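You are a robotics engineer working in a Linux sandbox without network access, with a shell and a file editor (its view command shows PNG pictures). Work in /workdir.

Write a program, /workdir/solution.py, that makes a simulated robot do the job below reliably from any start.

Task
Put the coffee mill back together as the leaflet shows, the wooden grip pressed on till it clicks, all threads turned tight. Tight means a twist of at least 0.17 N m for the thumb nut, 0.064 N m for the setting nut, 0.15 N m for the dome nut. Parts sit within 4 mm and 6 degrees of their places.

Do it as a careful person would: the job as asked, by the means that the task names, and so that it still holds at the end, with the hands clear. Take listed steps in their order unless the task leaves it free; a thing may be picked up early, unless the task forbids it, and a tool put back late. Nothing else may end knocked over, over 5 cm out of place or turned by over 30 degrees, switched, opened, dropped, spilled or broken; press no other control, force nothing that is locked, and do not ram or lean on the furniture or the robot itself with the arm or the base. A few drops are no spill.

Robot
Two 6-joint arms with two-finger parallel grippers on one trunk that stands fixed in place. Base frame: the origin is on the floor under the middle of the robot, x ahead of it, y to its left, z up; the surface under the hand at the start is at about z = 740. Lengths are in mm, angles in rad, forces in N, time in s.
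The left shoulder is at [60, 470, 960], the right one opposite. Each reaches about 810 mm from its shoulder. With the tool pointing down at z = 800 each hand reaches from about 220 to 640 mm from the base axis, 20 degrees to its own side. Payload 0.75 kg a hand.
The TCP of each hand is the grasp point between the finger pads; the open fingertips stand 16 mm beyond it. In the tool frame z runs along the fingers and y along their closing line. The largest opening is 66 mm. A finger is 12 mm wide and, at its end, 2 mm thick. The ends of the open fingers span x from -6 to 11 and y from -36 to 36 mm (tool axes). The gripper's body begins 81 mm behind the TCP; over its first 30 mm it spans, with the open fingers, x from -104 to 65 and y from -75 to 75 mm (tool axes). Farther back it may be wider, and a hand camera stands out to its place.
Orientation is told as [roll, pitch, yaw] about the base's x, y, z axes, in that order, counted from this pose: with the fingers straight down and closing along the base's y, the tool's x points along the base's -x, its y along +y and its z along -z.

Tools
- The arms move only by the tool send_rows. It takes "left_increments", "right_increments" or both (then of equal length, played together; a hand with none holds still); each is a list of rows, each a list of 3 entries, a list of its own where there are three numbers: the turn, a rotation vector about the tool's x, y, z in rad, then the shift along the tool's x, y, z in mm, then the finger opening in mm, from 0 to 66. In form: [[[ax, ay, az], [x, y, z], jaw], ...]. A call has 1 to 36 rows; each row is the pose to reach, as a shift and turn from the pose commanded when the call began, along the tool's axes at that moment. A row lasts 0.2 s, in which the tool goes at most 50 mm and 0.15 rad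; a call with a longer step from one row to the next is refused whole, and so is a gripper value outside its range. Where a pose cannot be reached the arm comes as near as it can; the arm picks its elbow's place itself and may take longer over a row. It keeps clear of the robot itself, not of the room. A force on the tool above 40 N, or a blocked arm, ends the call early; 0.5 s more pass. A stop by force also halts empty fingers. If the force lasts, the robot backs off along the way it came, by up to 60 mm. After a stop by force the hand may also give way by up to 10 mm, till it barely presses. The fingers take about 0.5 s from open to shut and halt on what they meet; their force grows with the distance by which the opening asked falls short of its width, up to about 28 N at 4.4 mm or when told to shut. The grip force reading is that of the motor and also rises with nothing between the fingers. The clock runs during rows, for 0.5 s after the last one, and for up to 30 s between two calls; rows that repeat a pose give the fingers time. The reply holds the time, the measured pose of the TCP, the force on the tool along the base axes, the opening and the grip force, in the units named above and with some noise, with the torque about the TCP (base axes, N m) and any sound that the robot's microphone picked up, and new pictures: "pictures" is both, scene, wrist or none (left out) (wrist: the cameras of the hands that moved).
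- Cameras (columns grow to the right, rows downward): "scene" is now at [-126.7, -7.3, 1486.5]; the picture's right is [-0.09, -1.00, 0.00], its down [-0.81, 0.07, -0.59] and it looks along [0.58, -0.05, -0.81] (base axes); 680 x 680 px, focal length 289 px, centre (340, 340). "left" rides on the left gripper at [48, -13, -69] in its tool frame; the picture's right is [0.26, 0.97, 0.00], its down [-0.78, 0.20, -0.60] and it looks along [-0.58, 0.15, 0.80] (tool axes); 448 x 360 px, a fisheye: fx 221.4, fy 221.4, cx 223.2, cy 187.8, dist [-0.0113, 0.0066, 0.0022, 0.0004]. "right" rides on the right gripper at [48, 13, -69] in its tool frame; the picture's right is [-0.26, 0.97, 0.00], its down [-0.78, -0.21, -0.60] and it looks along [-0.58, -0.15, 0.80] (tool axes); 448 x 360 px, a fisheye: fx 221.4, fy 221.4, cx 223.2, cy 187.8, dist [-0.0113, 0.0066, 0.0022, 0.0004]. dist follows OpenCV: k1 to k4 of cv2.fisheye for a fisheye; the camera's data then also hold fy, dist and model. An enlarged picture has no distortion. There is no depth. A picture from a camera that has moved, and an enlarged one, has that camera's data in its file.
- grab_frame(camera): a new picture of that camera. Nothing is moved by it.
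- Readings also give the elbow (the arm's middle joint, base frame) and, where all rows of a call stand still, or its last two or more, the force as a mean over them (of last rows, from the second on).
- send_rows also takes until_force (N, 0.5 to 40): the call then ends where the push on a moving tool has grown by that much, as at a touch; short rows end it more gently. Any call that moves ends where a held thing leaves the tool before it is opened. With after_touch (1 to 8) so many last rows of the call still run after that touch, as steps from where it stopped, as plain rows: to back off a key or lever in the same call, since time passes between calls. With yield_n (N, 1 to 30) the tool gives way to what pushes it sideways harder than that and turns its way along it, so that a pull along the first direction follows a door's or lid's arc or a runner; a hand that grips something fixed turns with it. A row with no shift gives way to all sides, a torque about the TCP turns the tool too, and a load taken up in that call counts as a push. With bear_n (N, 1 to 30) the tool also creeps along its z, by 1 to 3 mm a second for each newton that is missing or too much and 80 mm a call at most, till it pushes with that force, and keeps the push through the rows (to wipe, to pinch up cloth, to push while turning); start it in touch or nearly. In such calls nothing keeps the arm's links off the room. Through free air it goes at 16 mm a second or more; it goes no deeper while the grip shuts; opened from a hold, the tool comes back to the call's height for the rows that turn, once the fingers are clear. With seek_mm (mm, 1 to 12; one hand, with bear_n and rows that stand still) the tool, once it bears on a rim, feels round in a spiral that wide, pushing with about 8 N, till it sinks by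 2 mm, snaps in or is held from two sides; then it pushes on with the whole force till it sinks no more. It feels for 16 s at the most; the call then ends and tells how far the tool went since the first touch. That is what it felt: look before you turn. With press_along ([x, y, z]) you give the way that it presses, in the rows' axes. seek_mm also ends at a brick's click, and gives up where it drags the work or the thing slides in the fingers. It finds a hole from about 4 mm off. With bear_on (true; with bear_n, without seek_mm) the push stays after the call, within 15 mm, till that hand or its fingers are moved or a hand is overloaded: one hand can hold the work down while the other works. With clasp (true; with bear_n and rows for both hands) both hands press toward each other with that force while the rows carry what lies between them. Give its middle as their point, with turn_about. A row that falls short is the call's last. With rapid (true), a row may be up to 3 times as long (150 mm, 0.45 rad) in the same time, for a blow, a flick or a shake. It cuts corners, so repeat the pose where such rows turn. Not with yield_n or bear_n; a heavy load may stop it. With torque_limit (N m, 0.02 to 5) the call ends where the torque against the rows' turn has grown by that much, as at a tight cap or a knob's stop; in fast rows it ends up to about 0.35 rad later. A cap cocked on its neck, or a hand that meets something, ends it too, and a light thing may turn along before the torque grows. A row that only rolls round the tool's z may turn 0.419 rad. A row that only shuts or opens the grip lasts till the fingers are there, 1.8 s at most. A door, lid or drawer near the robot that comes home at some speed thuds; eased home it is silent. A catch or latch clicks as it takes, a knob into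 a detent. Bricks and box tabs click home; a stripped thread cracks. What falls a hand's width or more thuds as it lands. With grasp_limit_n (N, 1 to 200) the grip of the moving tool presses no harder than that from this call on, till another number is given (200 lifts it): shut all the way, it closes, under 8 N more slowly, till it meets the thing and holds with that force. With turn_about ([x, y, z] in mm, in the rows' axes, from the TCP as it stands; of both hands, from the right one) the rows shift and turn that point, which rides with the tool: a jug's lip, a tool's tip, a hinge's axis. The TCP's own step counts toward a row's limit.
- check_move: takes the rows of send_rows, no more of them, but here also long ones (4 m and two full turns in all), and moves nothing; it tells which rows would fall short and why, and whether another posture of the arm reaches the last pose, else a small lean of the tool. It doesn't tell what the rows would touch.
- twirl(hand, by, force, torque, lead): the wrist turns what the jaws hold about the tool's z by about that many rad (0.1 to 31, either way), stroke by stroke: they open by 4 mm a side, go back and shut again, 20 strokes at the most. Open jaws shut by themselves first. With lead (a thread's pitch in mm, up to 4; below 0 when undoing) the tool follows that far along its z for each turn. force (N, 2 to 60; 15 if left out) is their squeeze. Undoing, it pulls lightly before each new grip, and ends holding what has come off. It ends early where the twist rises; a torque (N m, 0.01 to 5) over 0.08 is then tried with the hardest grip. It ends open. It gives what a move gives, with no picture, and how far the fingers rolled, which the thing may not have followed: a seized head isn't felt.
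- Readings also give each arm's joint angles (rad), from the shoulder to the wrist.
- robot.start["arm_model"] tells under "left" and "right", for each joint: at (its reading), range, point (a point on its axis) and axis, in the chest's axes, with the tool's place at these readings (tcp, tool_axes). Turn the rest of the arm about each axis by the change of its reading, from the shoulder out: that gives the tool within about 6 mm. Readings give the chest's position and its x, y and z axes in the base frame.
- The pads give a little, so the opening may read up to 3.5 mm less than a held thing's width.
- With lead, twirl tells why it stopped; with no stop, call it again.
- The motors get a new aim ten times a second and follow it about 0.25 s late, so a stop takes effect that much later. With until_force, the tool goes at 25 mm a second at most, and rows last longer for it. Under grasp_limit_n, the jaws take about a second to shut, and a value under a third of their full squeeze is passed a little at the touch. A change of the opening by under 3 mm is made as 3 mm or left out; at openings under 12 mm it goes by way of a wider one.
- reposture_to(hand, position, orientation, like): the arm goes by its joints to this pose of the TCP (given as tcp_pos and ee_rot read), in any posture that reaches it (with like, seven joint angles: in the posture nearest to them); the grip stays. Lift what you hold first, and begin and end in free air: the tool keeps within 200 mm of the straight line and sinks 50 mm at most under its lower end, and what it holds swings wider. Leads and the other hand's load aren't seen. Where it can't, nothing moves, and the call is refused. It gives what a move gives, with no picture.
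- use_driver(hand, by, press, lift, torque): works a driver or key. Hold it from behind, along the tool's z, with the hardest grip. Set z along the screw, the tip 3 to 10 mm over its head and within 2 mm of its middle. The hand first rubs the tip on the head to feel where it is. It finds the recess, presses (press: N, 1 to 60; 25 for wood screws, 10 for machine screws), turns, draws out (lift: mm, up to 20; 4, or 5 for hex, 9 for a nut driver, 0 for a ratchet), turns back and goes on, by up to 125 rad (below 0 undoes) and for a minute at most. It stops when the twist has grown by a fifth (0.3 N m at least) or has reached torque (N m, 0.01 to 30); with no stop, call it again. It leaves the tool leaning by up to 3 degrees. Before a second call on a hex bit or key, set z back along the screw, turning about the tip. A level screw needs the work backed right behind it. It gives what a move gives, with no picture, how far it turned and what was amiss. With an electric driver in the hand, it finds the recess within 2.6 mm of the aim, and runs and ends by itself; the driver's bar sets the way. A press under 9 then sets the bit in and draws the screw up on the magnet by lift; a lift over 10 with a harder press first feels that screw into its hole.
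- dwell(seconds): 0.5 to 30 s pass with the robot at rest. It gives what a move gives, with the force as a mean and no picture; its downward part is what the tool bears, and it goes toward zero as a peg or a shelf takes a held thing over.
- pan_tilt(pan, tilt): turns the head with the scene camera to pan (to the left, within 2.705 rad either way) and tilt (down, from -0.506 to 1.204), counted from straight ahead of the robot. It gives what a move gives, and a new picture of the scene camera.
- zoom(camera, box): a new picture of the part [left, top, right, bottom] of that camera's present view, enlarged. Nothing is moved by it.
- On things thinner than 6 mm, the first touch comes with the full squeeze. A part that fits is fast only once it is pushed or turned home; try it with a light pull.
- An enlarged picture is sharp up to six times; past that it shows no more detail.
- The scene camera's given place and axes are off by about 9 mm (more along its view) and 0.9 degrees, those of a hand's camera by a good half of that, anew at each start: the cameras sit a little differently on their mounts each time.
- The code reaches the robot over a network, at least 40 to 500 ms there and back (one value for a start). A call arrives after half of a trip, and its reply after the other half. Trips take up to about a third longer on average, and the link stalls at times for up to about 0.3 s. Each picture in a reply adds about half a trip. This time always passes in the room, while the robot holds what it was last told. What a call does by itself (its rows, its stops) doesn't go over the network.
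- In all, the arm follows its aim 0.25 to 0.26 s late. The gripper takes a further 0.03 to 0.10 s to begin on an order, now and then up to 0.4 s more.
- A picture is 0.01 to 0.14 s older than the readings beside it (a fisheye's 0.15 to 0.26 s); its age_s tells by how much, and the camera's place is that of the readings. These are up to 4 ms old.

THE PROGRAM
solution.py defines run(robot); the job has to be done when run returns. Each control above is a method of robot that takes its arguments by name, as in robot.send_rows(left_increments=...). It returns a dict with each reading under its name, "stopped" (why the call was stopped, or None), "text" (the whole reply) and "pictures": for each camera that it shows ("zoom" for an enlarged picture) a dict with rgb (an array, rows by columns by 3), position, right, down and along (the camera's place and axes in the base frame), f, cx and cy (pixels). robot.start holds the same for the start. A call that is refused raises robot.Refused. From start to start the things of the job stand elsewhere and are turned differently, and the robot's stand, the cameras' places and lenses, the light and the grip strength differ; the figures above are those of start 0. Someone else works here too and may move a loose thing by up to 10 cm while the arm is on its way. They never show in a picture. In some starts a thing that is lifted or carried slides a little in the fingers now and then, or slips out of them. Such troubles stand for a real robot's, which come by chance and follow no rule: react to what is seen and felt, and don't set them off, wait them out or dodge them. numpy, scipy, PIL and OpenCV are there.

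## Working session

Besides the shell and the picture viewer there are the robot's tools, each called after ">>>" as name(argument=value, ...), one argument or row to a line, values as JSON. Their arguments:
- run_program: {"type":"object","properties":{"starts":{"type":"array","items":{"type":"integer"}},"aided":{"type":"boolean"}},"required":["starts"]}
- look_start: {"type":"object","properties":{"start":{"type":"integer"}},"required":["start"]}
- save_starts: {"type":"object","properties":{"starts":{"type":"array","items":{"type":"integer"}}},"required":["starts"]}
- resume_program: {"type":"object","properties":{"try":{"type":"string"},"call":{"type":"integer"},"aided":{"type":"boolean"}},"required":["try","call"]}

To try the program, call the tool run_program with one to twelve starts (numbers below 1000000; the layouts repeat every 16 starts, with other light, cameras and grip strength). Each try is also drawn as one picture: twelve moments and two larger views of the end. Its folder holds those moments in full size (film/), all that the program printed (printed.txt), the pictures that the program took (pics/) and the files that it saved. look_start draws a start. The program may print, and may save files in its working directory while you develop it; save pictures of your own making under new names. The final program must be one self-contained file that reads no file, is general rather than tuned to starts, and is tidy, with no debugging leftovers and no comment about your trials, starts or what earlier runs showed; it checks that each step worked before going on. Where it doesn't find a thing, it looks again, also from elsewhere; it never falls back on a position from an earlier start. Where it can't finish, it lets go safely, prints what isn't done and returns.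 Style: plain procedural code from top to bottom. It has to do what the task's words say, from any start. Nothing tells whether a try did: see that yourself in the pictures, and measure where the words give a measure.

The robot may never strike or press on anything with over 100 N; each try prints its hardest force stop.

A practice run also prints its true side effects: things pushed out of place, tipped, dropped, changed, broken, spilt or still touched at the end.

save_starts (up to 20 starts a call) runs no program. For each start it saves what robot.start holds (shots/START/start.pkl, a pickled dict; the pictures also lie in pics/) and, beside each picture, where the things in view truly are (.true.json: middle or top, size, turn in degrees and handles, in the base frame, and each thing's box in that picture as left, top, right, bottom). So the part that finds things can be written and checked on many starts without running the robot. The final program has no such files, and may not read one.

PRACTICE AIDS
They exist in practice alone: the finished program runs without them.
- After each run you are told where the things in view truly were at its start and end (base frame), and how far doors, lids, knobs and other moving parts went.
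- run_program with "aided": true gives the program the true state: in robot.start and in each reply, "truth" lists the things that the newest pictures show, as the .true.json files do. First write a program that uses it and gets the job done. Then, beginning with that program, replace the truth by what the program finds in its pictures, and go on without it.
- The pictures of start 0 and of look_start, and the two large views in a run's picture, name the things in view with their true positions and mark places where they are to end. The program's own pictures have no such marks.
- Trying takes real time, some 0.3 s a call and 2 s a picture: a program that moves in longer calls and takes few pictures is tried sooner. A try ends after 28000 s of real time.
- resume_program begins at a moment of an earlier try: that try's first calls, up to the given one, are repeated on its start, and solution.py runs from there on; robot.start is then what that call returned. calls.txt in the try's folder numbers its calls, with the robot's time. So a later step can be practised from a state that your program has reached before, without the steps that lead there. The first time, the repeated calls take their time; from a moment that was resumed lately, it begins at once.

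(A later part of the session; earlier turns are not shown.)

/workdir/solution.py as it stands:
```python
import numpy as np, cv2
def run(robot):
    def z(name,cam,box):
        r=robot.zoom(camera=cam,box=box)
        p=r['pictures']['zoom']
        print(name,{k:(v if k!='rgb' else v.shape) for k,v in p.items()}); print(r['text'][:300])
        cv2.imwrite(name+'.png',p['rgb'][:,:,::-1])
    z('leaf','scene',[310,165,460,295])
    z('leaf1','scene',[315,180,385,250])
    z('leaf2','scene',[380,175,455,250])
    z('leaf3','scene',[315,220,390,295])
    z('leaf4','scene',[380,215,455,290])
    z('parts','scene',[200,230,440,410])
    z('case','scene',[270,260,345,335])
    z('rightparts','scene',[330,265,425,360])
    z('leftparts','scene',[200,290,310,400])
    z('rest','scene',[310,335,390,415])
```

View /tmp/a.png

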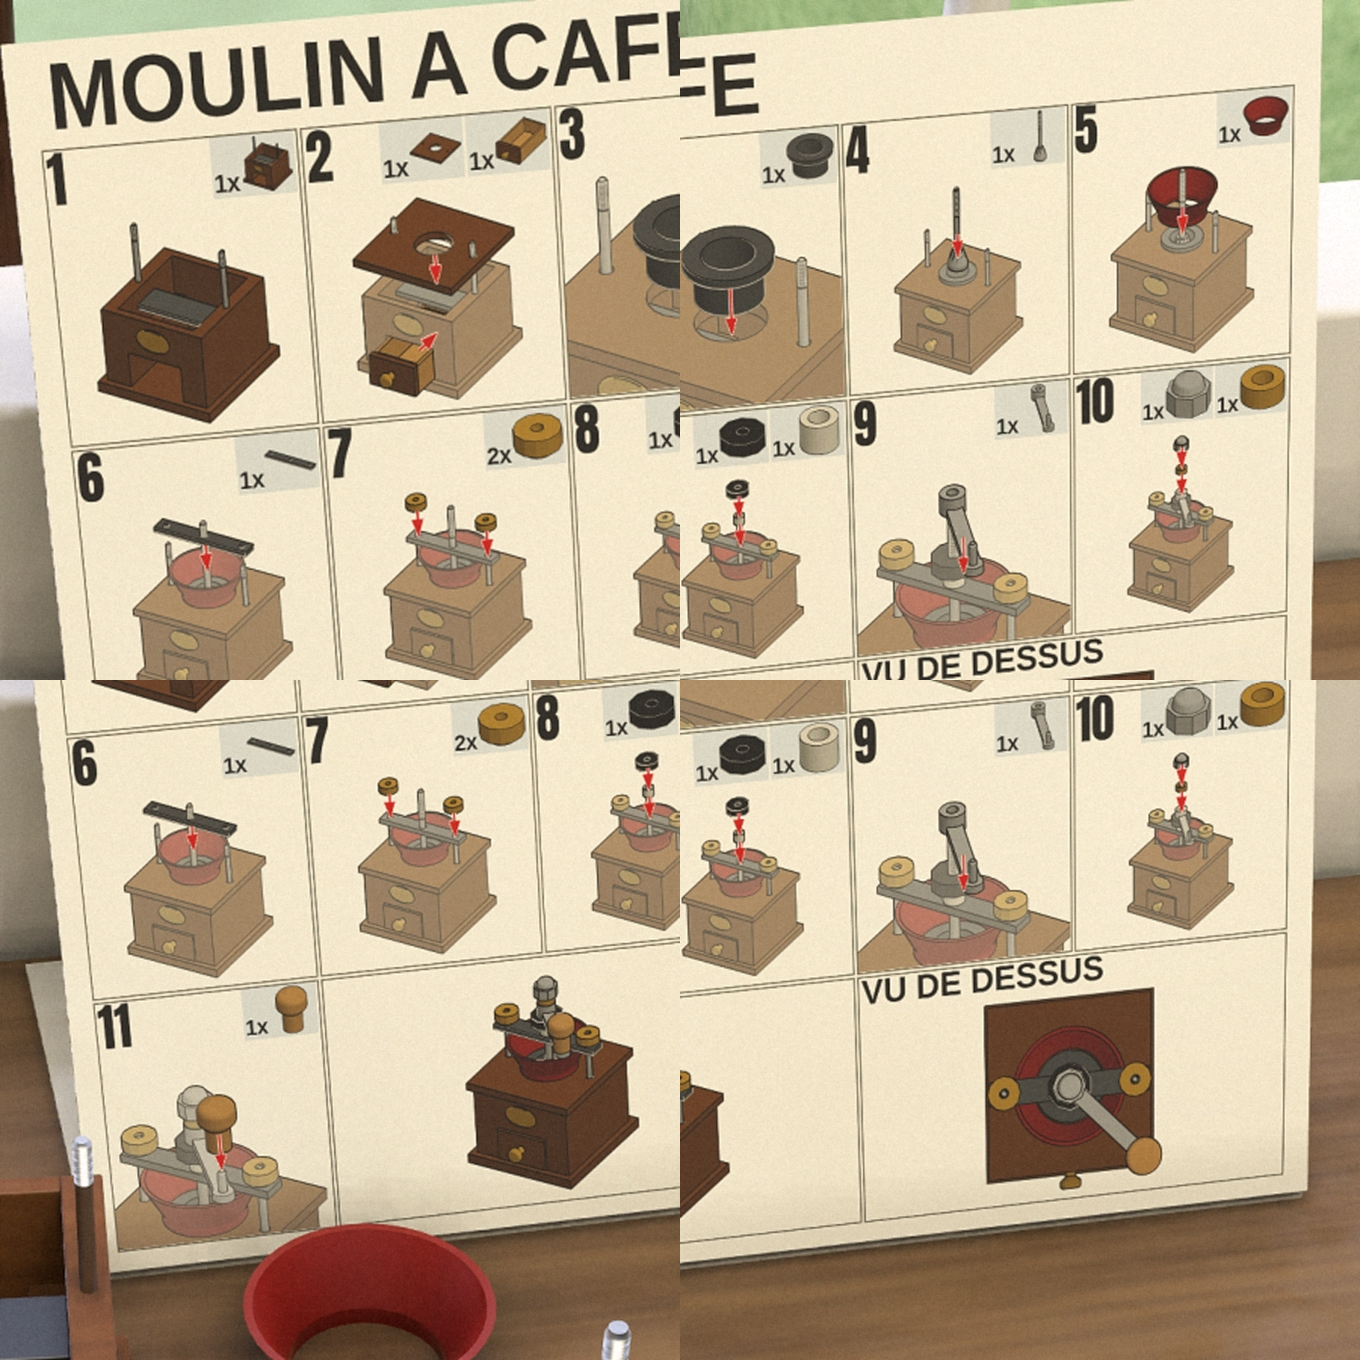

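View /tmp/b.png

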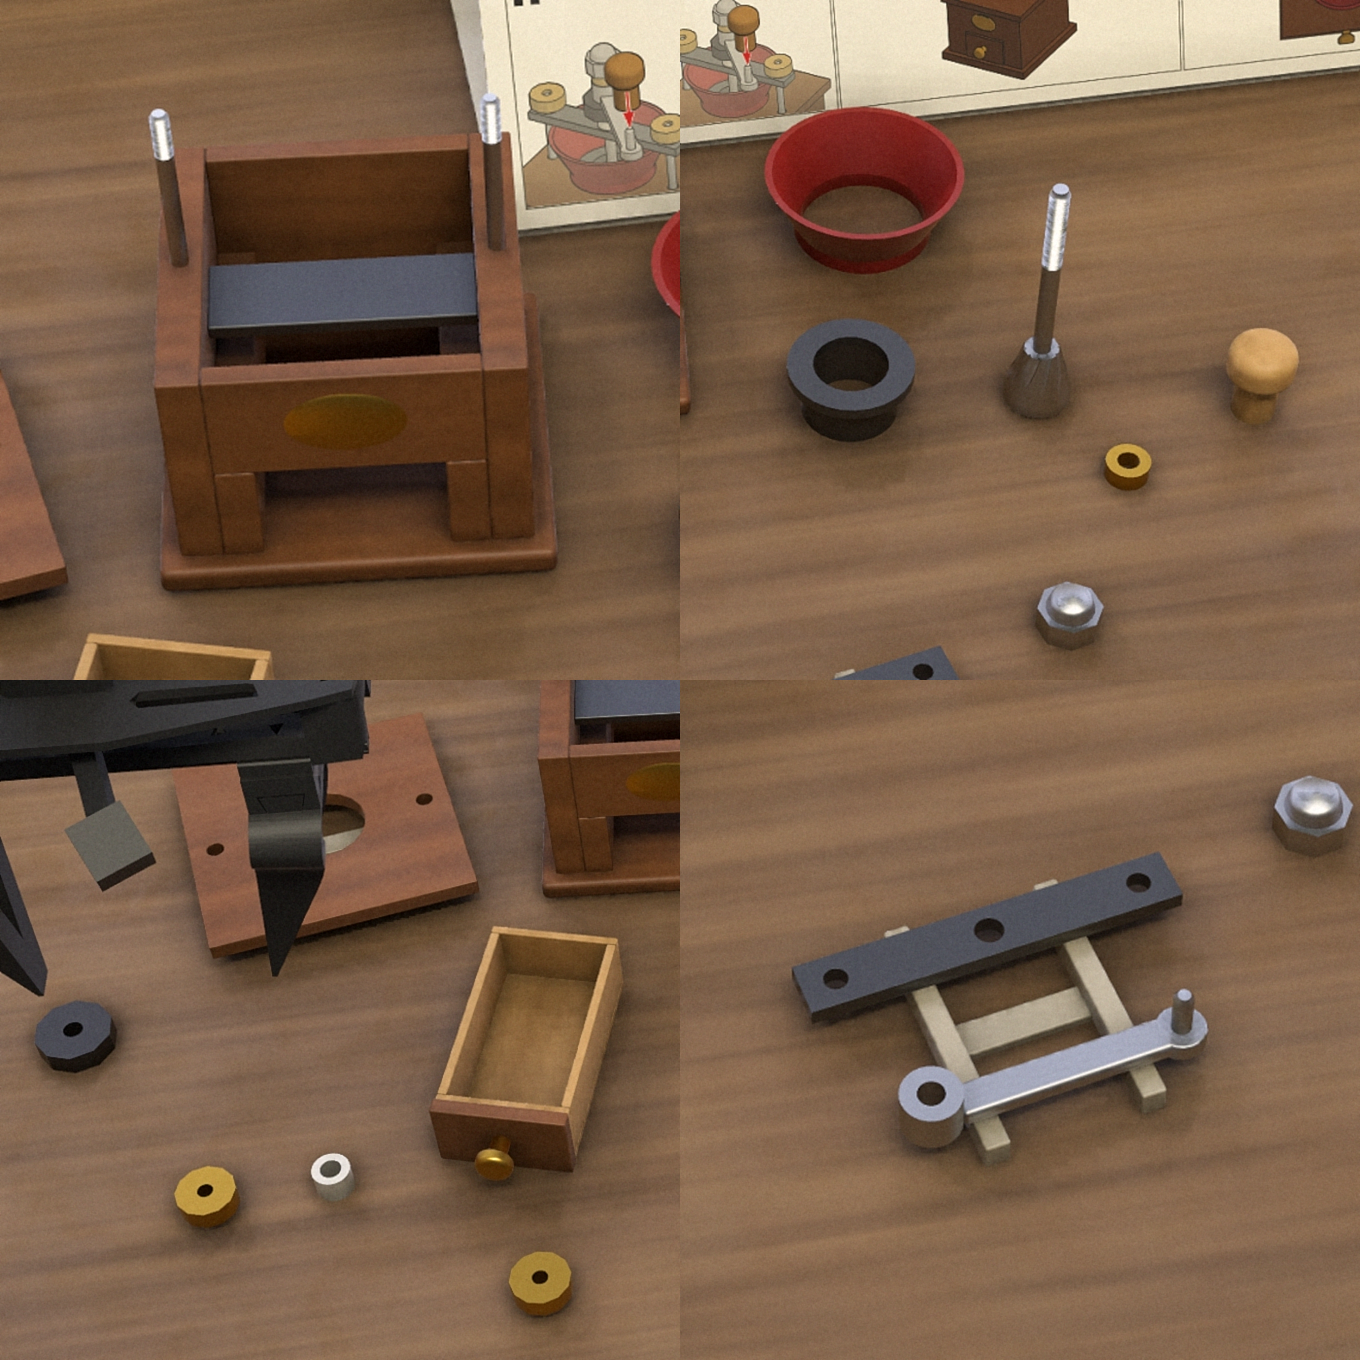

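>>> look_start(
  start=9,
)

```text
t: 0.0
left_tcp_pos: [331.6, 123.7, 1019.8]
left_ee_rot: [0.018, 0.012, -0.005]
left_force: [-0.3, 0.3, 0.2]
left_moment: [0.01, 0.02, 0.01]
left_width: 66.1
left_grip_force: 0.0
left_joint angles: [0.906, 0.297, 0.0, 1.307, 0.0, 1.559, 0.901]
left_elbow: [148.8, 356.2, 1230.0]
right_tcp_pos: [292.9, -747.9, 1030.8]
right_ee_rot: [0.019, 0.017, -0.003]
right_force: [0.9, -0.2, 0.4]
right_moment: [0.02, -0.02, 0.02]
right_width: 66.1
right_grip_force: 0.0
right_joint angles: [-0.873, 0.033, 0.0, 1.63, 0.0, 1.506, -0.869]
right_elbow: [104.0, -522.9, 1257.8]
chest position: [-0.0, -0.1, 959.9]
chest axes: [[1.0, -0.0004, 0.0], [0.0004, 1.0, 0.0], [0.0, 0.0, 1.0]]
head pan, tilt: [-0.169, 0.867]
pictures: runs/003_start9/pics/000_scene.png, runs/003_start9/pics/000_right.png, runs/003_start9/pics/000_left.png
```

View /workdir/runs/002_start9/film.png

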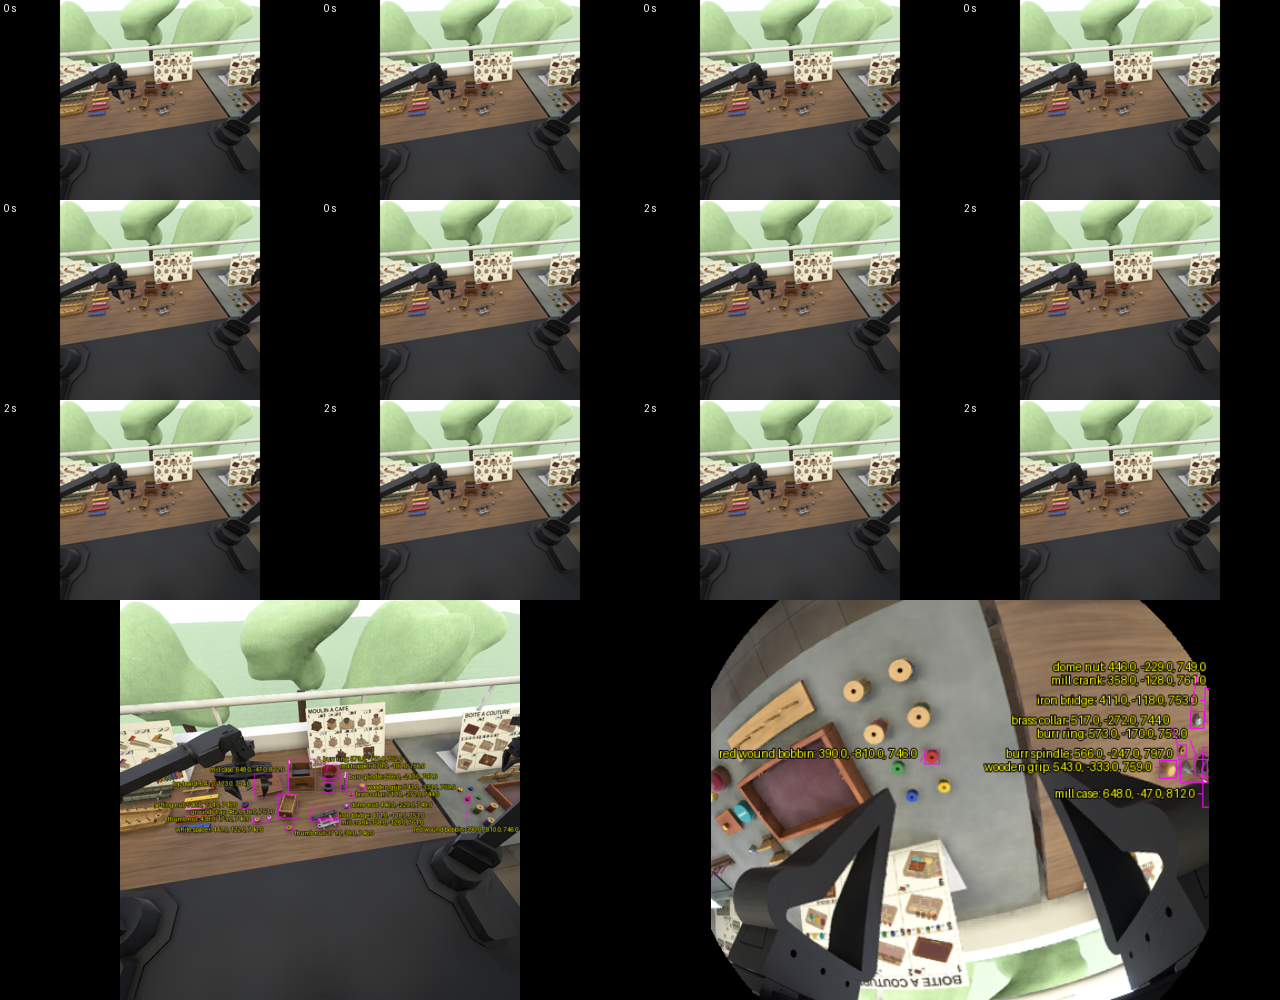

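```bash
cd /workdir; cat runs/002_start9/calls.txt; cat shots/9/pics/000_scene.true.json; ls runs
```

```text
1 0.1 s zoom
2 0.2 s zoom
3 0.4 s zoom
4 0.6 s zoom
5 0.8 s zoom
6 1.0 s zoom
7 1.2 s zoom
8 1.3 s zoom
9 1.5 s zoom
10 1.7 s zoom
{"time_s": 0.0, "things": [{"name": "mill case", "centre": [648.0, -47.0, 812.0], "size": [128.0, 128.0, 144.0], "yaw": -96.0, "tilt": 0, "foot_top_z": [740.0, 884.0], "box": [286, 270, 331, 325]}, {"name": "grounds tray", "centre": [482.0, 36.0, 757.0], "size": [58.0, 123.0, 34.0], "yaw": -108.0, "tilt": 0, "foot_top_z": [740.0, 774.0], "box": [269, 330, 301, 371]}, {"name": "top board", "centre": [643.0, 123.0, 754.0], "size": [124.0, 124.0, 8.0], "yaw": -80.0, "tilt": 0, "foot_top_z": [750.0, 758.0], "box": [228, 295, 277, 335]}, {"name": "burr ring", "centre": [573.0, -170.0, 752.0], "size": [52.0, 52.0, 25.0], "yaw": -111.0, "tilt": 0, "foot_top_z": [740.0, 765.0], "box": [345, 310, 363, 327]}, {"name": "burr spindle", "centre": [566.0, -247.0, 797.0], "size": [28.0, 28.0, 113.0], "yaw": -126.0, "tilt": 0, "foot_top_z": [740.0, 853.0], "box": [375, 291, 385, 323]}, {"name": "red hopper", "centre": [679.0, -197.0, 756.0], "size": [86.0, 86.0, 32.0], "yaw": -91.0, "tilt": 0, "foot_top_z": [740.0, 772.0], "box": [342, 280, 370, 303]}, {"name": "iron bridge", "centre": [411.0, -118.0, 753.0], "size": [122.0, 18.0, 6.0], "yaw": -78.0, "tilt": 0, "foot_top_z": [750.0, 756.0], "box": [323, 355, 369, 375]}, {"name": "white spacer", "centre": [441.0, 122.0, 746.0], "size": [16.0, 16.0, 12.0], "yaw": -88.0, "tilt": 0, "foot_top_z": [740.0, 752.0], "box": [250, 367, 257, 374]}, {"name": "mill crank", "centre": [358.0, -128.0, 761.0], "size": [97.0, 19.0, 22.0], "yaw": -78.0, "tilt": 0, "foot_top_z": [750.0, 772.0], "box": [336, 371, 372, 390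]}, {"name": "brass collar", "centre": [517.0, -272.0, 744.0], "size": [18.0, 18.0, 8.0], "yaw": -97.0, "tilt": 0, "foot_top_z": [740.0, 748.0], "box": [389, 327, 396, 334]}, {"name": "thumb nut", "centre": [371.0, 39.0, 746.0], "size": [25.0, 25.0, 13.0], "yaw": -59.0, "tilt": 0, "foot_top_z": [740.0, 753.0], "box": [282, 383, 293, 393]}, {"name": "thumb nut", "centre": [438.0, 173.0, 746.0], "size": [25.0, 25.0, 13.0], "yaw": -93.0, "tilt": 0, "foot_top_z": [740.0, 753.0], "box": [228, 369, 239, 379]}, {"name": "setting nut", "centre": [540.0, 234.0, 745.0], "size": [34.0, 34.0, 10.0], "yaw": -55.0, "tilt": 0, "foot_top_z": [740.0, 750.0], "box": [205, 342, 219, 354]}, {"name": "dome nut", "centre": [446.0, -229.0, 749.0], "size": [25.0, 25.0, 19.0], "yaw": -98.0, "tilt": 0, "foot_top_z": [740.0, 759.0], "box": [380, 346, 389, 356]}, {"name": "wooden grip", "centre": [543.0, -333.0, 759.0], "size": [28.0, 28.0, 38.0], "yaw": -68.0, "tilt": 0, "foot_top_z": [740.0, 778.0], "box": [406, 311, 416, 324]}, {"name": "red wound bobbin", "centre": [390.0, -810.0, 746.0], "size": [21.0, 21.0, 12.0], "yaw": -90.0, "tilt": 0, "foot_top_z": [740.0, 751.0], "box": [586, 334, 596, 342]}]}002_start9
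003_start9
```

```bash
cd /workdir; python3 -c "
import cv2,numpy as np
a=cv2.imread('runs/003_start9/pics/000_scene.png')[150:430,80:620]
a=cv2.resize(a,None,fx=2,fy=2)
b=np.hstack([cv2.imread('runs/003_start9/pics/000_left.png'),cv2.imread('shots/3/pics/000_right.png')])
b=cv2.resize(b,(1080,434))
cv2.imwrite('/tmp/a.png',np.vstack([a,b]))
"; pip list 2>/dev/null
```

```text
(no output)
```

View /tmp/a.png

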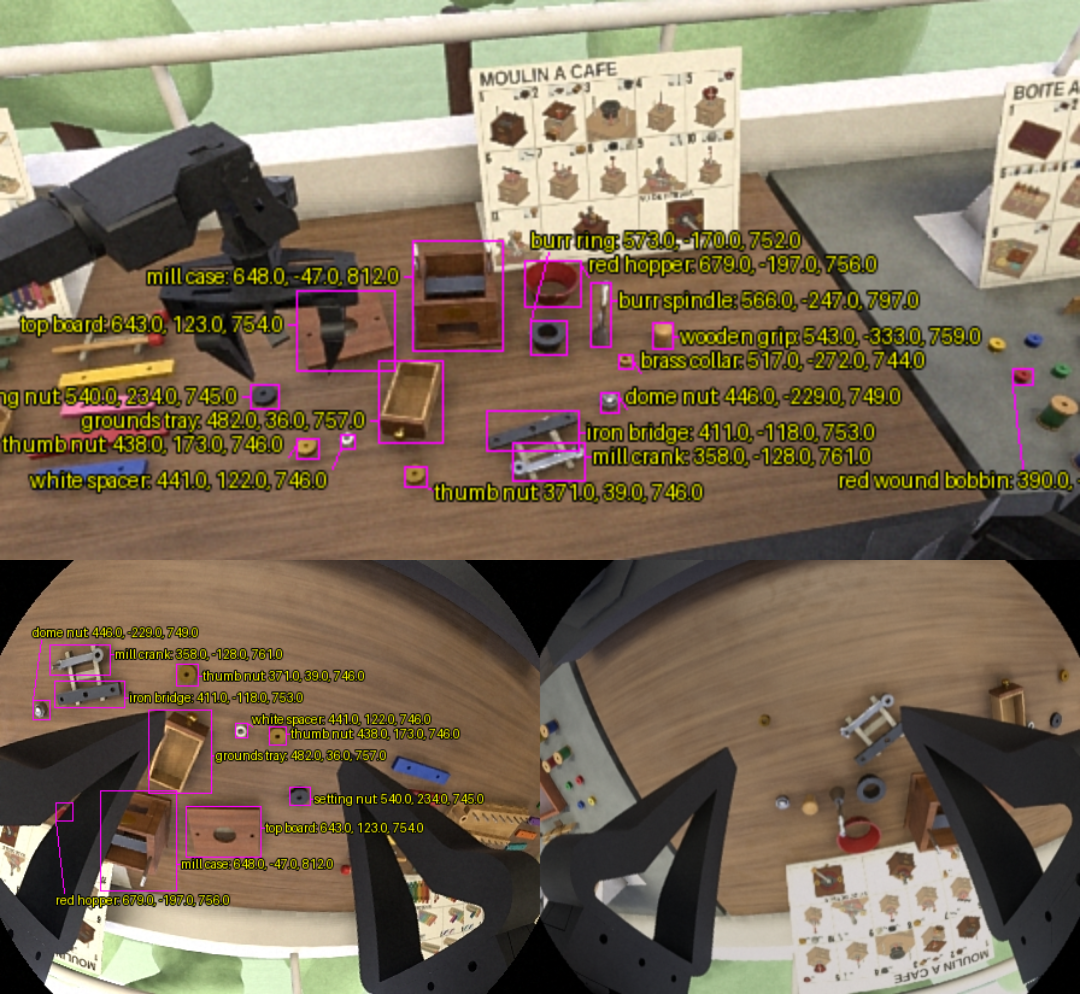

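```bash
mkdir -p /workdir/dev; cd /workdir; cat > dev/base0.py <<'E'
import numpy as np, cv2, pickle, time
from scipy.spatial.transform import Rotation as Ro
np.set_printoptions(precision=2,suppress=True,linewidth=200)
DOWN=np.diag([-1.,1,-1])
S={}
LOG=[]
def rot(r,p,y): return Ro.from_euler('xyz',[r,p,y]).as_matrix()@DOWN
def pose(h,r=None):
    r=r or S['r']
    return np.array(r[h+'_tcp_pos']),rot(*r[h+'_ee_rot'])
def call(name,**k):
    r=getattr(S['robot'],name)(**k)
    if 'left_tcp_pos' in r: S['r']=r
    LOG.append((name,k,{a:b for a,b in r.items() if a!='pictures'}))
    return r
def step(h,dp,dR=np.eye(3),jaw=None,v=30,hold=0,**k):
    p,R=pose(h)
    if jaw is not None: S[h]=jaw
    d=R.T@np.array(dp,float); w=R.T@Ro.from_matrix(dR).as_rotvec()
    n=int(max(1,np.ceil(np.linalg.norm(d)/v),np.ceil(np.linalg.norm(w)/0.12)))
    rows=[[list(w*(i+1)/n),list(d*(i+1)/n),S.get(h,66)] for i in range(n)]
    rows+=[rows[-1]]*hold
    return call('send_rows',**{h+'_increments':rows},**k)
def goto(h,P,Rt,n=1,jaw=None,say=False):
    for i in range(n):
        p,R=pose(h)
        r=step(h,np.array(P)-p,Rt@R.T,jaw)
        p,R=pose(h)
        if say: print(h,i,'err',p-P,np.degrees(Ro.from_matrix(R@Rt.T).as_rotvec()),r[h+'_force'],r[h+'_moment'],r['stopped'])
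SHOTS=[]
def shot(cam,tag='',box=None):
    r=call('grab_frame',camera=cam) if box is None else call('zoom',camera=cam,box=box)
    p=r['pictures'][cam if box is None else 'zoom']
    SHOTS.append(dict(cam=cam,tag=tag,pic=p,box=box,read={a:b for a,b in S['r'].items() if a!='pictures'},truth=r.get('truth')))
    return r
def save():
    pickle.dump((SHOTS,LOG),open('data.pkl','wb'))
E
cat dev/base0.py > solution.py; cat >> solution.py <<'E'
def run(robot):
    S['robot']=robot; S['r']=robot.start
    print(robot.start.get('truth')[:2])
    t0=time.time()
    r=step('left',[50,150,0]); print(r['text']); print(r.keys())
    print(shot('left')['text'])
    goto('right',[450,-230,950],rot(0,0,0),5,say=True)
    print('time',time.time()-t0)
    r=shot('right','z',[100,60,340,300]); print(r['text'],{k:(v if k!='rgb' else v.shape) for k,v in r['pictures']['zoom'].items()})
    r=shot('right','z',[0,0,448,360]); print(r['text'],{k:(v if k!='rgb' else v.shape) for k,v in r['pictures']['zoom'].items()})
    r=shot('right','z',[260,100,340,180]); print(r['text'],{k:(v if k!='rgb' else v.shape) for k,v in r['pictures']['zoom'].items()})
    print('time',time.time()-t0)
    for ax in range(3):
        p0,_=pose('right')
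        for s in [0.5]*10+[-0.5]*14+[.5]*4:
            d=np.zeros(3); d[ax]=s
            r=step('right',d)
            print(ax,s,pose('right')[0]-p0,r['right_force'],r['right_joint angles'])
    print('time',time.time()-t0)
    for yaw in [0,1.57,3.0,-1.57]:
        goto('right',[450,-230,950],rot(0,0,yaw/2),1)
        goto('right',[450,-230,950],rot(0,0,yaw),2,say=True)
        shot('scene','g',[320,190,460,330])
        goto('right',[450,-230,950],rot(0,0,yaw/2),1)
    goto('right',[450,-230,950],rot(0,0,0),1)
    for j in [66,40,20,8,0]:
        r=step('right',[0,0,0],jaw=j); print(j,r['right_width'],r['right_grip_force'])
        shot('right','jaw')
    print('time',time.time()-t0)
    save()
E
```

```text
(no output)
```

>>> run_program(
  starts=[9],
  aided=true,
)

```text
start 9: the program ran to its end; ended at 116 s after 125 calls; force stops 0; side effects: none; picture: runs/004_start9/film.png
truly, at the start (base frame, mm): mill case middle [648.0, -47.0, 812.0], turned -96.0 degrees; grounds tray middle [482.0, 36.0, 757.0], turned -108.0 degrees; top board middle [643.0, 123.0, 754.0], turned -80.0 degrees; burr ring middle [573.0, -170.0, 752.0], turned -111.0 degrees; burr spindle middle [566.0, -247.0, 797.0], turned -126.0 degrees; red hopper middle [679.0, -197.0, 756.0], turned -91.0 degrees; iron bridge middle [411.0, -118.0, 753.0], turned -78.0 degrees; white spacer middle [441.0, 122.0, 746.0], turned -88.0 degrees; mill crank middle [358.0, -128.0, 761.0], turned -78.0 degrees; brass collar middle [517.0, -272.0, 744.0], turned -97.0 degrees; thumb nut middle [371.0, 39.0, 746.0], turned -59.0 degrees; thumb nut middle [438.0, 173.0, 746.0], turned -93.0 degrees; setting nut middle [540.0, 234.0, 745.0], turned -55.0 degrees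; dome nut middle [446.0, -229.0, 749.0], turned -98.0 degrees; wooden grip middle [543.0, -333.0, 759.0], turned -68.0 degrees; red wound bobbin middle [390.0, -810.0, 746.0], turned -90.0 degrees
truly, at the end (base frame, mm): mill case middle [648.0, -47.0, 812.0], turned -96.0 degrees; grounds tray middle [482.0, 36.0, 757.0], turned -108.0 degrees; top board middle [643.0, 123.0, 754.0], turned -80.0 degrees; burr ring middle [573.0, -170.0, 752.0], turned -111.0 degrees; burr spindle middle [566.0, -247.0, 797.0], turned -126.0 degrees; red hopper middle [679.0, -197.0, 756.0], turned -91.0 degrees; iron bridge middle [411.0, -118.0, 753.0], turned -78.0 degrees; white spacer middle [441.0, 122.0, 746.0], turned -88.0 degrees; mill crank middle [358.0, -128.0, 761.0], turned -78.0 degrees; brass collar middle [517.0, -272.0, 744.0], turned -97.0 degrees; thumb nut middle [371.0, 39.0, 746.0], turned -59.0 degrees; thumb nut middle [438.0, 173.0, 746.0], turned -93.0 degrees; setting nut middle [540.0, 234.0, 745.0], turned -55.0 degrees; dome nut middle [446.0, -229.0, 749.0], turned -98.0 degrees; wooden grip middle [543.0, -333.0, 759.0], turned -68.0 degrees; bridge rest middle [385.0, -123.0, 745.0], turned -78.0 degrees
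5] [0.557, 0.37, 0.0, 1.431, 0.0, 1.353, 0.55]
2 0.5 [-1.4 -1.2  1.7] [-1.7, 0.0, -2.0] [0.557, 0.37, 0.0, 1.431, 0.0, 1.354, 0.55]
2 -0.5 [-1.3 -1.2  1.9] [-0.9, 0.0, -1.9] [0.557, 0.37, 0.0, 1.431, 0.0, 1.354, 0.55]
2 -0.5 [-0.6 -0.9  2. ] [1.4, 1.0, 0.1] [0.557, 0.37, 0.0, 1.429, 0.0, 1.353, 0.55]
2 -0.5 [-0.6 -0.8  2.2] [0.4, 0.4, -0.8] [0.557, 0.37, 0.0, 1.429, 0.0, 1.353, 0.55]
2 -0.5 [-0.3 -0.7  2.3] [0.9, -0.1, -1.6] [0.557, 0.368, 0.0, 1.429, 0.0, 1.351, 0.55]
2 -0.5 [-0.3 -0.7  2.4] [-0.3, 0.2, -0.5] [0.557, 0.368, 0.0, 1.429, 0.0, 1.351, 0.55]
2 -0.5 [-0.2 -0.7  2.5] [-2.8, -1.5, -1.8] [0.557, 0.368, 0.0, 1.429, 0.0, 1.351, 0.55]
2 -0.5 [-0.1 -0.7  2.6] [-0.3, 0.3, -1.7] [0.557, 0.368, 0.0, 1.429, 0.0, 1.351, 0.55]
2 -0.5 [ 0.6 -0.3  2.6] [1.4, 0.8, -0.2] [0.557, 0.368, 0.0, 1.429, 0.0, 1.347, 0.55]
2 -0.5 [1.3 0.2 2.5] [3.4, 1.8, 1.7] [0.557, 0.368, 0.0, 1.429, 0.0, 1.342, 0.55]
2 -0.5 [1.6 0.3 2.2] [3.4, 1.6, 0.7] [0.557, 0.368, 0.0, 1.429, 0.0, 1.34, 0.55]
2 -0.5 [1.5 0.2 2.1] [3.7, 1.8, 1.0] [0.557, 0.368, 0.0, 1.431, 0.0, 1.34, 0.55]
2 -0.5 [1.4 0.2 2.1] [3.7, 1.8, 0.2] [0.557, 0.368, 0.0, 1.431, 0.0, 1.34, 0.55]
2 -0.5 [1.4 0.1 2. ] [1.1, 0.4, 0.5] [0.557, 0.368, 0.0, 1.431, 0.0, 1.34, 0.548]
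2 -0.5 [1.8 0.3 1.9] [2.8, 1.5, 0.1] [0.557, 0.368, 0.0, 1.431, 0.0, 1.337, 0.548]
2 0.5 [ 1.2 -0.1  1.3] [2.8, 2.0, 1.7] [0.555, 0.368, 0.0, 1.435, 0.0, 1.335, 0.548]
2 0.5 [ 0.9 -0.3  1.3] [1.1, 0.7, -0.3] [0.555, 0.368, 0.0, 1.435, 0.0, 1.337, 0.548]
2 0.5 [ 0.8 -0.4  1.3] [0.6, -0.4, -0.1] [0.555, 0.368, 0.0, 1.435, 0.0, 1.337, 0.548]
2 0.5 [ 0.6 -0.5  1.3] [-0.1, 0.7, -0.6] [0.555, 0.368, 0.0, 1.435, 0.0, 1.34, 0.548]
time 38.561612129211426
right 0 err [-0.7 -0.8  0. ] [-0.11  0.11  0.11] [-5.2, -2.2, -1.2] [-0.01, 0.03, -0.02] None
right 1 err [ 0.9 -0.7 -1. ] [ 0.23  0.17 -0.17] [-4.5, -2.5, -0.7] [-0.03, 0.06, 0.03] None
right 0 err [ 0.8 -0.2  0. ] [-0.11 -0.    0.23] [-1.2, -0.2, -0.6] [0.01, -0.03, -0.07] None
right 1 err [ 0.6 -0.2  0.1] [-0.11 -0.    0.34] [-0.5, -0.3, -0.9] [-0.02, -0.03, -0.05] None
right 0 err [ 0.4  1.7 -0.6] [ 0.21 -0.15  0.4 ] [3.9, 2.6, -0.1] [-0.08, 0.01, -0.05] None
right 1 err [-0.9  1.  -0.6] [0.02 0.17 0.52] [1.5, 1.4, -0.5] [0.01, 0.0, 0.0] None
right 0 err [-1.4 -0.3  0.2] [-0.11  0.29 -0.11] [-2.3, -1.1, -1.0] [0.03, -0.06, 0.09] None
right 1 err [-0.3  0.3  2.8] [ 0.    0.   -0.23] [-3.1, -1.8, -2.0] [-0.01, -0.02, 0.06] None
66 66.1 0.0
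40 39.9 0.1
20 20.1 0.0
8 8.0 0.0
0 0.0 26.0
time 59.78327012062073
```

```bash
cd /workdir; cut -c1-420 runs/004_start9/printed.txt | head -100
```

```text
[{'name': 'mill case', 'centre': [648.0, -47.0, 812.0], 'size': [128.0, 128.0, 144.0], 'yaw': -96.0, 'tilt': 0, 'foot_top_z': [740.0, 884.0]}, {'name': 'grounds tray', 'centre': [482.0, 36.0, 757.0], 'size': [58.0, 123.0, 34.0], 'yaw': -108.0, 'tilt': 0, 'foot_top_z': [740.0, 774.0]}]
t: 1.8
left_tcp_pos: [383.8, 271.2, 1018.1]
left_ee_rot: [0.012, 0.023, 0.0]
left_force: [4.9, -3.4, 1.3]
left_moment: [-0.03, 0.03, 0.08]
left_width: 66.1
left_grip_force: 0.2
left_joint angles: [0.55, 0.093, 0.0, 1.597, 0.002, 1.478, 0.548]
left_elbow: [134.0, 424.2, 1253.1]
right_tcp_pos: [293.8, -747.5, 1030.8]
right_ee_rot: [0.021, 0.016, -0.003]
right_force: [0.4, 0.8, -0.3]
right_moment: [-0.11, -0.01, -0.01]
right_width: 66.1
right_grip_force: 0.0
right_joint angles: [-0.873, 0.033, 0.0, 1.63, 0.002, 1.506, -0.871]
right_elbow: [105.1, -523.0, 1258.2]
left joints allow a turn about the tool's z of: [3.491, -2.443]
chest position: [-0.0, -0.1, 959.9]
chest axes: [[1.0, 0.0, 0.0], [0.0, 1.0, 0.0], [0.0, 0.0, 1.0]]
head pan, tilt: [-0.169, 0.867]
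dict_keys(['stopped', 'text', 't', 'left_tcp_pos', 'left_ee_rot', 'left_force', 'left_moment', 'left_width', 'left_grip_force', 'left_joint angles', 'left_elbow', 'right_tcp_pos', 'right_ee_rot', 'right_force', 'right_moment', 'right_width', 'right_grip_force', 'right_joint angles', 'right_elbow', "left joints allow a turn about the tool's z of", 'chest position', 'chest axes', 'head pan, tilt', 'truth', 'pictures'])
taken
right 0 err [-2.4 -8.  -8.4] [-1.38  0.51  0.41] [-5.0, -3.6, -0.9] [0.01, -0.03, 0.04] None
right 1 err [ 1.9  0.1 -0.5] [-0.52 -0.17 -0.17] [-5.5, -3.3, -0.7] [-0.04, -0.04, 0.05] None
right 2 err [ 1.9  2.1 -0.5] [-0.   -0.11 -0.4 ] [1.1, 0.2, 0.5] [-0.07, 0.02, 0.02] None
right 3 err [ 0.6  2.6 -0.9] [ 0.23  0.23 -0.12] [3.3, 2.8, 1.1] [-0.03, -0.04, -0.05] None
right 4 err [-1.6  0.4 -4.3] [-0.23  0.4   0.12] [5.4, 3.4, 0.0] [0.02, 0.02, -0.06] None
time 5.096353054046631
1.45 times; it has an f, cx and cy of its own {'position': array([ 400.7, -217.1, 1015.7]), 'right': array([ 0.25,  0.97, -0.  ]), 'down': array([ 0.78, -0.2 ,  0.59]), 'along': array([ 0.57, -0.15, -0.81]), 'f': 321.0, 'cx': 231.4, 'cy': 242.1, 'age_s': 0.179, 'rgb': (448, 448, 3)}
0.47 times; it has an f, cx and cy of its own {'position': array([ 400.7, -217.1, 1015.8]), 'right': array([ 0.25,  0.97, -0.  ]), 'down': array([ 0.78, -0.2 ,  0.59]), 'along': array([ 0.57, -0.15, -0.81]), 'f': 104.4, 'cx': 223.8, 'cy': 223.8, 'age_s': 0.182, 'rgb': (448, 448, 3)}
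4.44 times; it has an f, cx and cy of its own {'position': array([ 400.7, -217.2, 1015.8]), 'right': array([ 0.25,  0.97, -0.  ]), 'down': array([ 0.78, -0.2 ,  0.59]), 'along': array([ 0.57, -0.15, -0.81]), 'f': 983.7, 'cx': -165.4, 'cy': 471.6, 'age_s': 0.185, 'rgb': (448, 448, 3)}
time 6.437329053878784
0 0.5 [-0.1 -0.1  0. ] [5.5, 3.2, -0.4] [0.553, 0.38, 0.0, 1.429, 0.002, 1.34, 0.552]
0 0.5 [-0.1 -0.2  0. ] [5.1, 3.7, -1.1] [0.553, 0.38, 0.0, 1.429, 0.002, 1.34, 0.55]
0 0.5 [-0.3 -0.3  0.1] [2.9, 0.7, -1.3] [0.553, 0.38, 0.0, 1.429, 0.002, 1.342, 0.55]
0 0.5 [-0.3 -0.3  0.2] [2.0, 1.2, -1.0] [0.553, 0.38, 0.0, 1.429, 0.002, 1.342, 0.55]
0 0.5 [-0.5 -0.5  0.4] [0.0, -0.1, -1.0] [0.553, 0.38, 0.0, 1.429, 0.0, 1.344, 0.548]
0 0.5 [-0.4 -0.5  0.5] [0.5, 0.9, -1.9] [0.553, 0.38, 0.0, 1.429, 0.0, 1.344, 0.548]
0 0.5 [-0.5 -0.3  0.7] [-1.6, -1.3, -1.2] [0.553, 0.38, 0.0, 1.428, 0.0, 1.344, 0.548]
0 0.5 [-0.2 -0.3  1.8] [-3.5, -1.6, -2.7] [0.553, 0.379, 0.0, 1.424, 0.0, 1.347, 0.548]
0 0.5 [0.7 0.1 3. ] [-3.6, -2.6, -1.9] [0.553, 0.379, 0.0, 1.421, 0.0, 1.347, 0.548]
0 0.5 [1.  0.5 3.7] [-4.8, -1.9, -1.4] [0.553, 0.38, 0.0, 1.417, 0.0, 1.349, 0.546]
0 -0.5 [0.9 0.4 3.9] [-4.0, -3.1, -2.2] [0.553, 0.38, 0.0, 1.417, 0.0, 1.351, 0.546]
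0 -0.5 [1.4 0.6 4. ] [0.5, 1.2, -0.3] [0.553, 0.38, 0.0, 1.417, 0.0, 1.347, 0.546]
0 -0.5 [1.4 0.6 4. ] [-0.6, 0.5, -1.0] [0.553, 0.38, 0.0, 1.417, 0.0, 1.347, 0.546]
0 -0.5 [1.4 0.6 4.1] [3.0, 1.7, 0.5] [0.553, 0.379, 0.0, 1.417, 0.0, 1.347, 0.546]
0 -0.5 [1.4 0.5 4.1] [1.9, 1.7, -0.2] [0.553, 0.379, 0.0, 1.417, 0.0, 1.347, 0.546]
0 -0.5 [1.9 0.5 3.8] [4.5, 3.1, 0.9] [0.553, 0.379, 0.0, 1.419, 0.0, 1.346, 0.546]
0 -0.5 [1.7 0.4 3.7] [4.7, 3.1, 0.8] [0.553, 0.379, 0.0, 1.419, 0.0, 1.346, 0.546]
0 -0.5 [ 0.8 -0.3  2.6] [4.8, 2.9, 0.2] [0.553, 0.379, 0.0, 1.424, 0.0, 1.344, 0.546]
0 -0.5 [ 0.7 -0.3  2.5] [4.6, 2.5, -0.8] [0.553, 0.379, 0.0, 1.424, 0.0, 1.344, 0.546]
0 -0.5 [-0.2 -0.9  0.7] [6.9, 3.5, 0.9] [0.553, 0.379, 0.0, 1.431, 0.0, 1.34, 0.546]
0 -0.5 [-0.3 -0.9  0.5] [4.9, 3.0, 0.5] [0.553, 0.379, 0.0, 1.431, 0.0, 1.34, 0.546]
0 -0.5 [-0.9 -1.1  0.3] [5.5, 3.9, 0.6] [0.553, 0.375, 0.0, 1.436, 0.0, 1.337, 0.546]
0 -0.5 [-1.  -1.1  0.3] [6.0, 2.8, 0.9] [0.553, 0.375, 0.0, 1.436, 0.0, 1.337, 0.546]
0 -0.5 [-1.1 -1.1  0.4] [5.6, 2.4, 0.3] [0.553, 0.375, 0.0, 1.436, 0.0, 1.337, 0.546]
0 0.5 [-1.2 -1.1  0.4] [5.2, 3.4, -0.2] [0.553, 0.375, 0.0, 1.438, 0.0, 1.337, 0.546]
0 0.5 [-1.2 -1.1  0.4] [2.8, 1.9, 0.7] [0.553, 0.374, 0.0, 1.438, 0.0, 1.337, 0.546]
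0 0.5 [-1.3 -1.1  0.5] [2.2, 0.6, -0.9] [0.553, 0.374, 0.0, 1.438, 0.0, 1.337, 0.546]
0 0.5 [-1.4 -1.2  0.6] [-0.8, 0.7, -1.8] [0.553, 0.374, 0.0, 1.438, 0.0, 1.339, 0.546]
1 0.5 [0.  0.  0.1] [2.7, 1.5, -0.4] [0.553, 0.374, 0.0, 1.438, 0.0, 1.339, 0.546]
1 0.5 [-0.2 -0.2  0.1] [-0.6, -0.7, -2.3] [0.553, 0.374, 0.0, 1.438, 0.0, 1.34, 0.546]
1 0.5 [-0.2 -0.1  0.3] [-1.4, -0.6, -1.5] [0.553, 0.374, 0.0, 1.436, 0.0, 1.34, 0.546]
1 0.5 [-0.2  0.   0.4] [-0.3, 0.1, -1.5] [0.553, 0.374, 0.0, 1.436, 0.0, 1.34, 0.546]
1 0.5 [-0.1  0.   0.5] [0.0, -0.9, -1.5] [0.553, 0.374, 0.0, 1.436, 0.0, 1.34, 0.546]
1 0.5 [-0.7 -0.2  0.9] [-2.7, -1.5, -2.3] [0.553, 0.374, 0.0, 1.436, 0.0, 1.342, 0.546]
1 0.5 [-0.6  0.   1.1] [-1.6, -0.4, -1.2] [0.555, 0.374, 0.0, 1.436, 0.0, 1.342, 0.548]
1 0.5 [-0.5  0.2  1.2] [-2.4, -2.1, -1.3] [0.555, 0.374, 0.0, 1.435, 0.0, 1.344, 0.55]
1 0.5 [-0.4  1.1  2. ] [-3.3, -2.6, -1.4] [0.557, 0.374, 0.0, 1.433, 0.0, 1.344, 0.552]
1 0.5 [-0.4  1.6  2.3] [-3.2, -1.7, -1.7] [0.557, 0.374, 0.0, 1.431, 0.0, 1.344, 0.552]
1 -0.5 [-0.8  2.1  2.5] [-3.2, -2.8, -1.8] [0.559, 0.374, 0.0, 1.431, 0.0, 1.344, 0.552]
1 -0.5 [-0.7  2.2  2.6] [-2.0, -2.2, -1.3] [0.559, 0.374, 0.0, 1.429, 0.0, 1.344, 0.553]
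1 -0.5 [-0.6  2.3  2.7] [-0.2, -1.6, -1.0] [0.559, 0.374, 0.0, 1.429, 0.0, 1.344, 0.553]
1 -0.5 [-0.6  2.4  2.8] [-1.3, -0.7, -0.5] [0.559, 0.374, 0.0, 1.429, 0.0, 1.344, 0.553]
1 -0.5 [-0.6  2.4  2.9] [1.5, 1.3, -0.5] [0.559, 0.374, 0.0, 1.429, 0.0, 1.344, 0.553]
1 -0.5 [-0.6  2.4  2.9] [2.7, 1.1, -1.1] [0.559, 0.374, 0.0, 1.429, 0.0, 1.344, 0.553]
1 -0.5 [-0.6  2.4  2.9] [2.4, 0.9, 0.4] [0.559, 0.372, 0.0, 1.429, 0.0, 1.344, 0.553]
1 -0.5 [-0.5  2.4  3. ] [3.3, 1.7, -0.2] [0.559, 0.372, 0.0, 1.429, 0.0, 1.344, 0.553]
1 -0.5 [-0.5  2.4  3. ] [1.5, 1.1, -0.2] [0.559, 0.372, 0.0, 1.429, 0.0, 1.344, 0.553]
1 -0.5 [-0.1  2.5  3. ] [3.1, 1.9, 0.2] [0.559, 0.372, 0.0, 1.429, 0.0, 1.34, 0.552]
1 -0.5 [-0.3  2.3  2.3] [3.9, 3.7, 1.3] [0.559, 0.372, 0.0, 1.433, 0.0, 1.339, 0.552]
1 -0.5 [-0.4  2.2  2.3] [3.3, 2.7, 0.1] [0.559, 0.372, 0.0, 1.433, 0.0, 1.339, 0.55]
1 -0.5 [-0.4  2.2  2.3] [2.7, 2.1, -0.1] [0.559, 0.372, 0.0, 1.433, 0.0, 1.339, 0.55]
1 -0.5 [-0.4  2.1  2.3] [3.6, 1.9, -0.5] [0.559, 0.372, 0.0, 1.433, 0.0, 1.339, 0.55]
1 0.5 [-0.4  2.   2.3] [2.7, 2.5, 0.3] [0.559, 0.372, 0.0, 1.435, 0.0, 1.339, 0.55]
1 0.5 [-0.5  1.9  2.3] [2.0, 1.4, 0.3] [0.559, 0.372, 0.0, 1.435, 0.0, 1.339, 0.55]
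1 0.5 [-0.5  1.8  2.3] [-0.4, 0.3, 0.2] [0.559, 0.37, 0.0, 1.435, 0.0, 1.34, 0.55]
1 0.5 [-0.7  1.5  2.3] [-0.9, -1.0, 0.2] [0.557, 0.37, 0.0, 1.435, 0.0, 1.34, 0.55]
2 0.5 [0.  0.  0.1] [-0.9, -0.3, -1.4] [0.557, 0.37, 0.0, 1.433, 0.0, 1.34, 0.55]
2 0.5 [0.1 0.  0.2] [0.8, 0.5, 0.0] [0.557, 0.37, 0.0, 1.433, 0.0, 1.34, 0.55]
2 0.5 [-0.2 -0.2  0.3] [-0.2, -0.4, -1.1] [0.557, 0.37, 0.0, 1.433, 0.0, 1.342, 0.55]
2 0.5 [-0.2 -0.2  0.4] [0.9, -0.3, -1.2] [0.557, 0.37, 0.0, 1.433, 0.0, 1.344, 0.55]
2 0.5 [-0.5 -0.5  0.4] [0.0, 0.6, -1.4] [0.557, 0.37, 0.0, 1.433, 0.0, 1.346, 0.55]
2 0.5 [-0.5 -0.5  0.7] [0.8, 1.4, -2.0] [0.557, 0.37, 0.0, 1.433, 0.0, 1.346, 0.55]
2 0.5 [-1.2 -0.9  0.8] [-1.8, -1.4, -1.4] [0.557, 0.37, 0.0, 1.433, 0.0, 1.351, 0.55]
2 0.5 [-1.5 -1.1  1.1] [-1.2, -0.5, -1.5] [0.557, 0.37, 0.0, 1.433, 0.0, 1.353, 0.55]
2 0.5 [-1.4 -1.   1.3] [-1.6, -0.5, -1.5] [0.557, 0.37, 0.0, 1.431, 0.0, 1.353, 0.55]
2 0.5 [-1.4 -1.2  1.7] [-1.7, 0.0, -2.0] [0.557, 0.37, 0.0, 1.431, 0.0, 1.354, 0.55]
```

```bash
cd /workdir; cat > dev/tile.py <<'E'
import cv2,numpy as np,sys
def tile(ims,cols,w,h=None,out='/tmp/a.png',labels=None):
    h=h or w
    T=[]
    for i,a in enumerate(ims):
        s=min(w/a.shape[1],h/a.shape[0])
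        a=cv2.resize(a,None,fx=s,fy=s,interpolation=cv2.INTER_AREA if s<1 else cv2.INTER_CUBIC)[:h,:w]
        c=np.zeros((h,w,3),np.uint8); c[:a.shape[0],:a.shape[1]]=a
        if labels: cv2.putText(c,str(labels[i]),(3,14),0,0.45,(0,255,255),1,cv2.LINE_AA)
        T.append(c)
    while len(T)%cols: T.append(T[0]*0)
    cv2.imwrite(out,np.vstack([np.hstack(T[i:i+cols]) for i in range(0,len(T),cols)]))
if __name__=='__main__':
    import os
    cols=int(sys.argv[1]); wh=[int(v) for v in sys.argv[2].split('x')]
    tile([cv2.imread(f) for f in sys.argv[3:]],cols,*wh,labels=[os.path.basename(f)[:-4] for f in sys.argv[3:]])
E
cd dev; python3 -c "
import pickle
from tile import *
S,L=pickle.load(open('../runs/004_start9/data.pkl','rb'))
tile([s['pic']['rgb'][:,:,::-1] for s in S[1:]],4,400,360)
"
```

```text
(no output)
```

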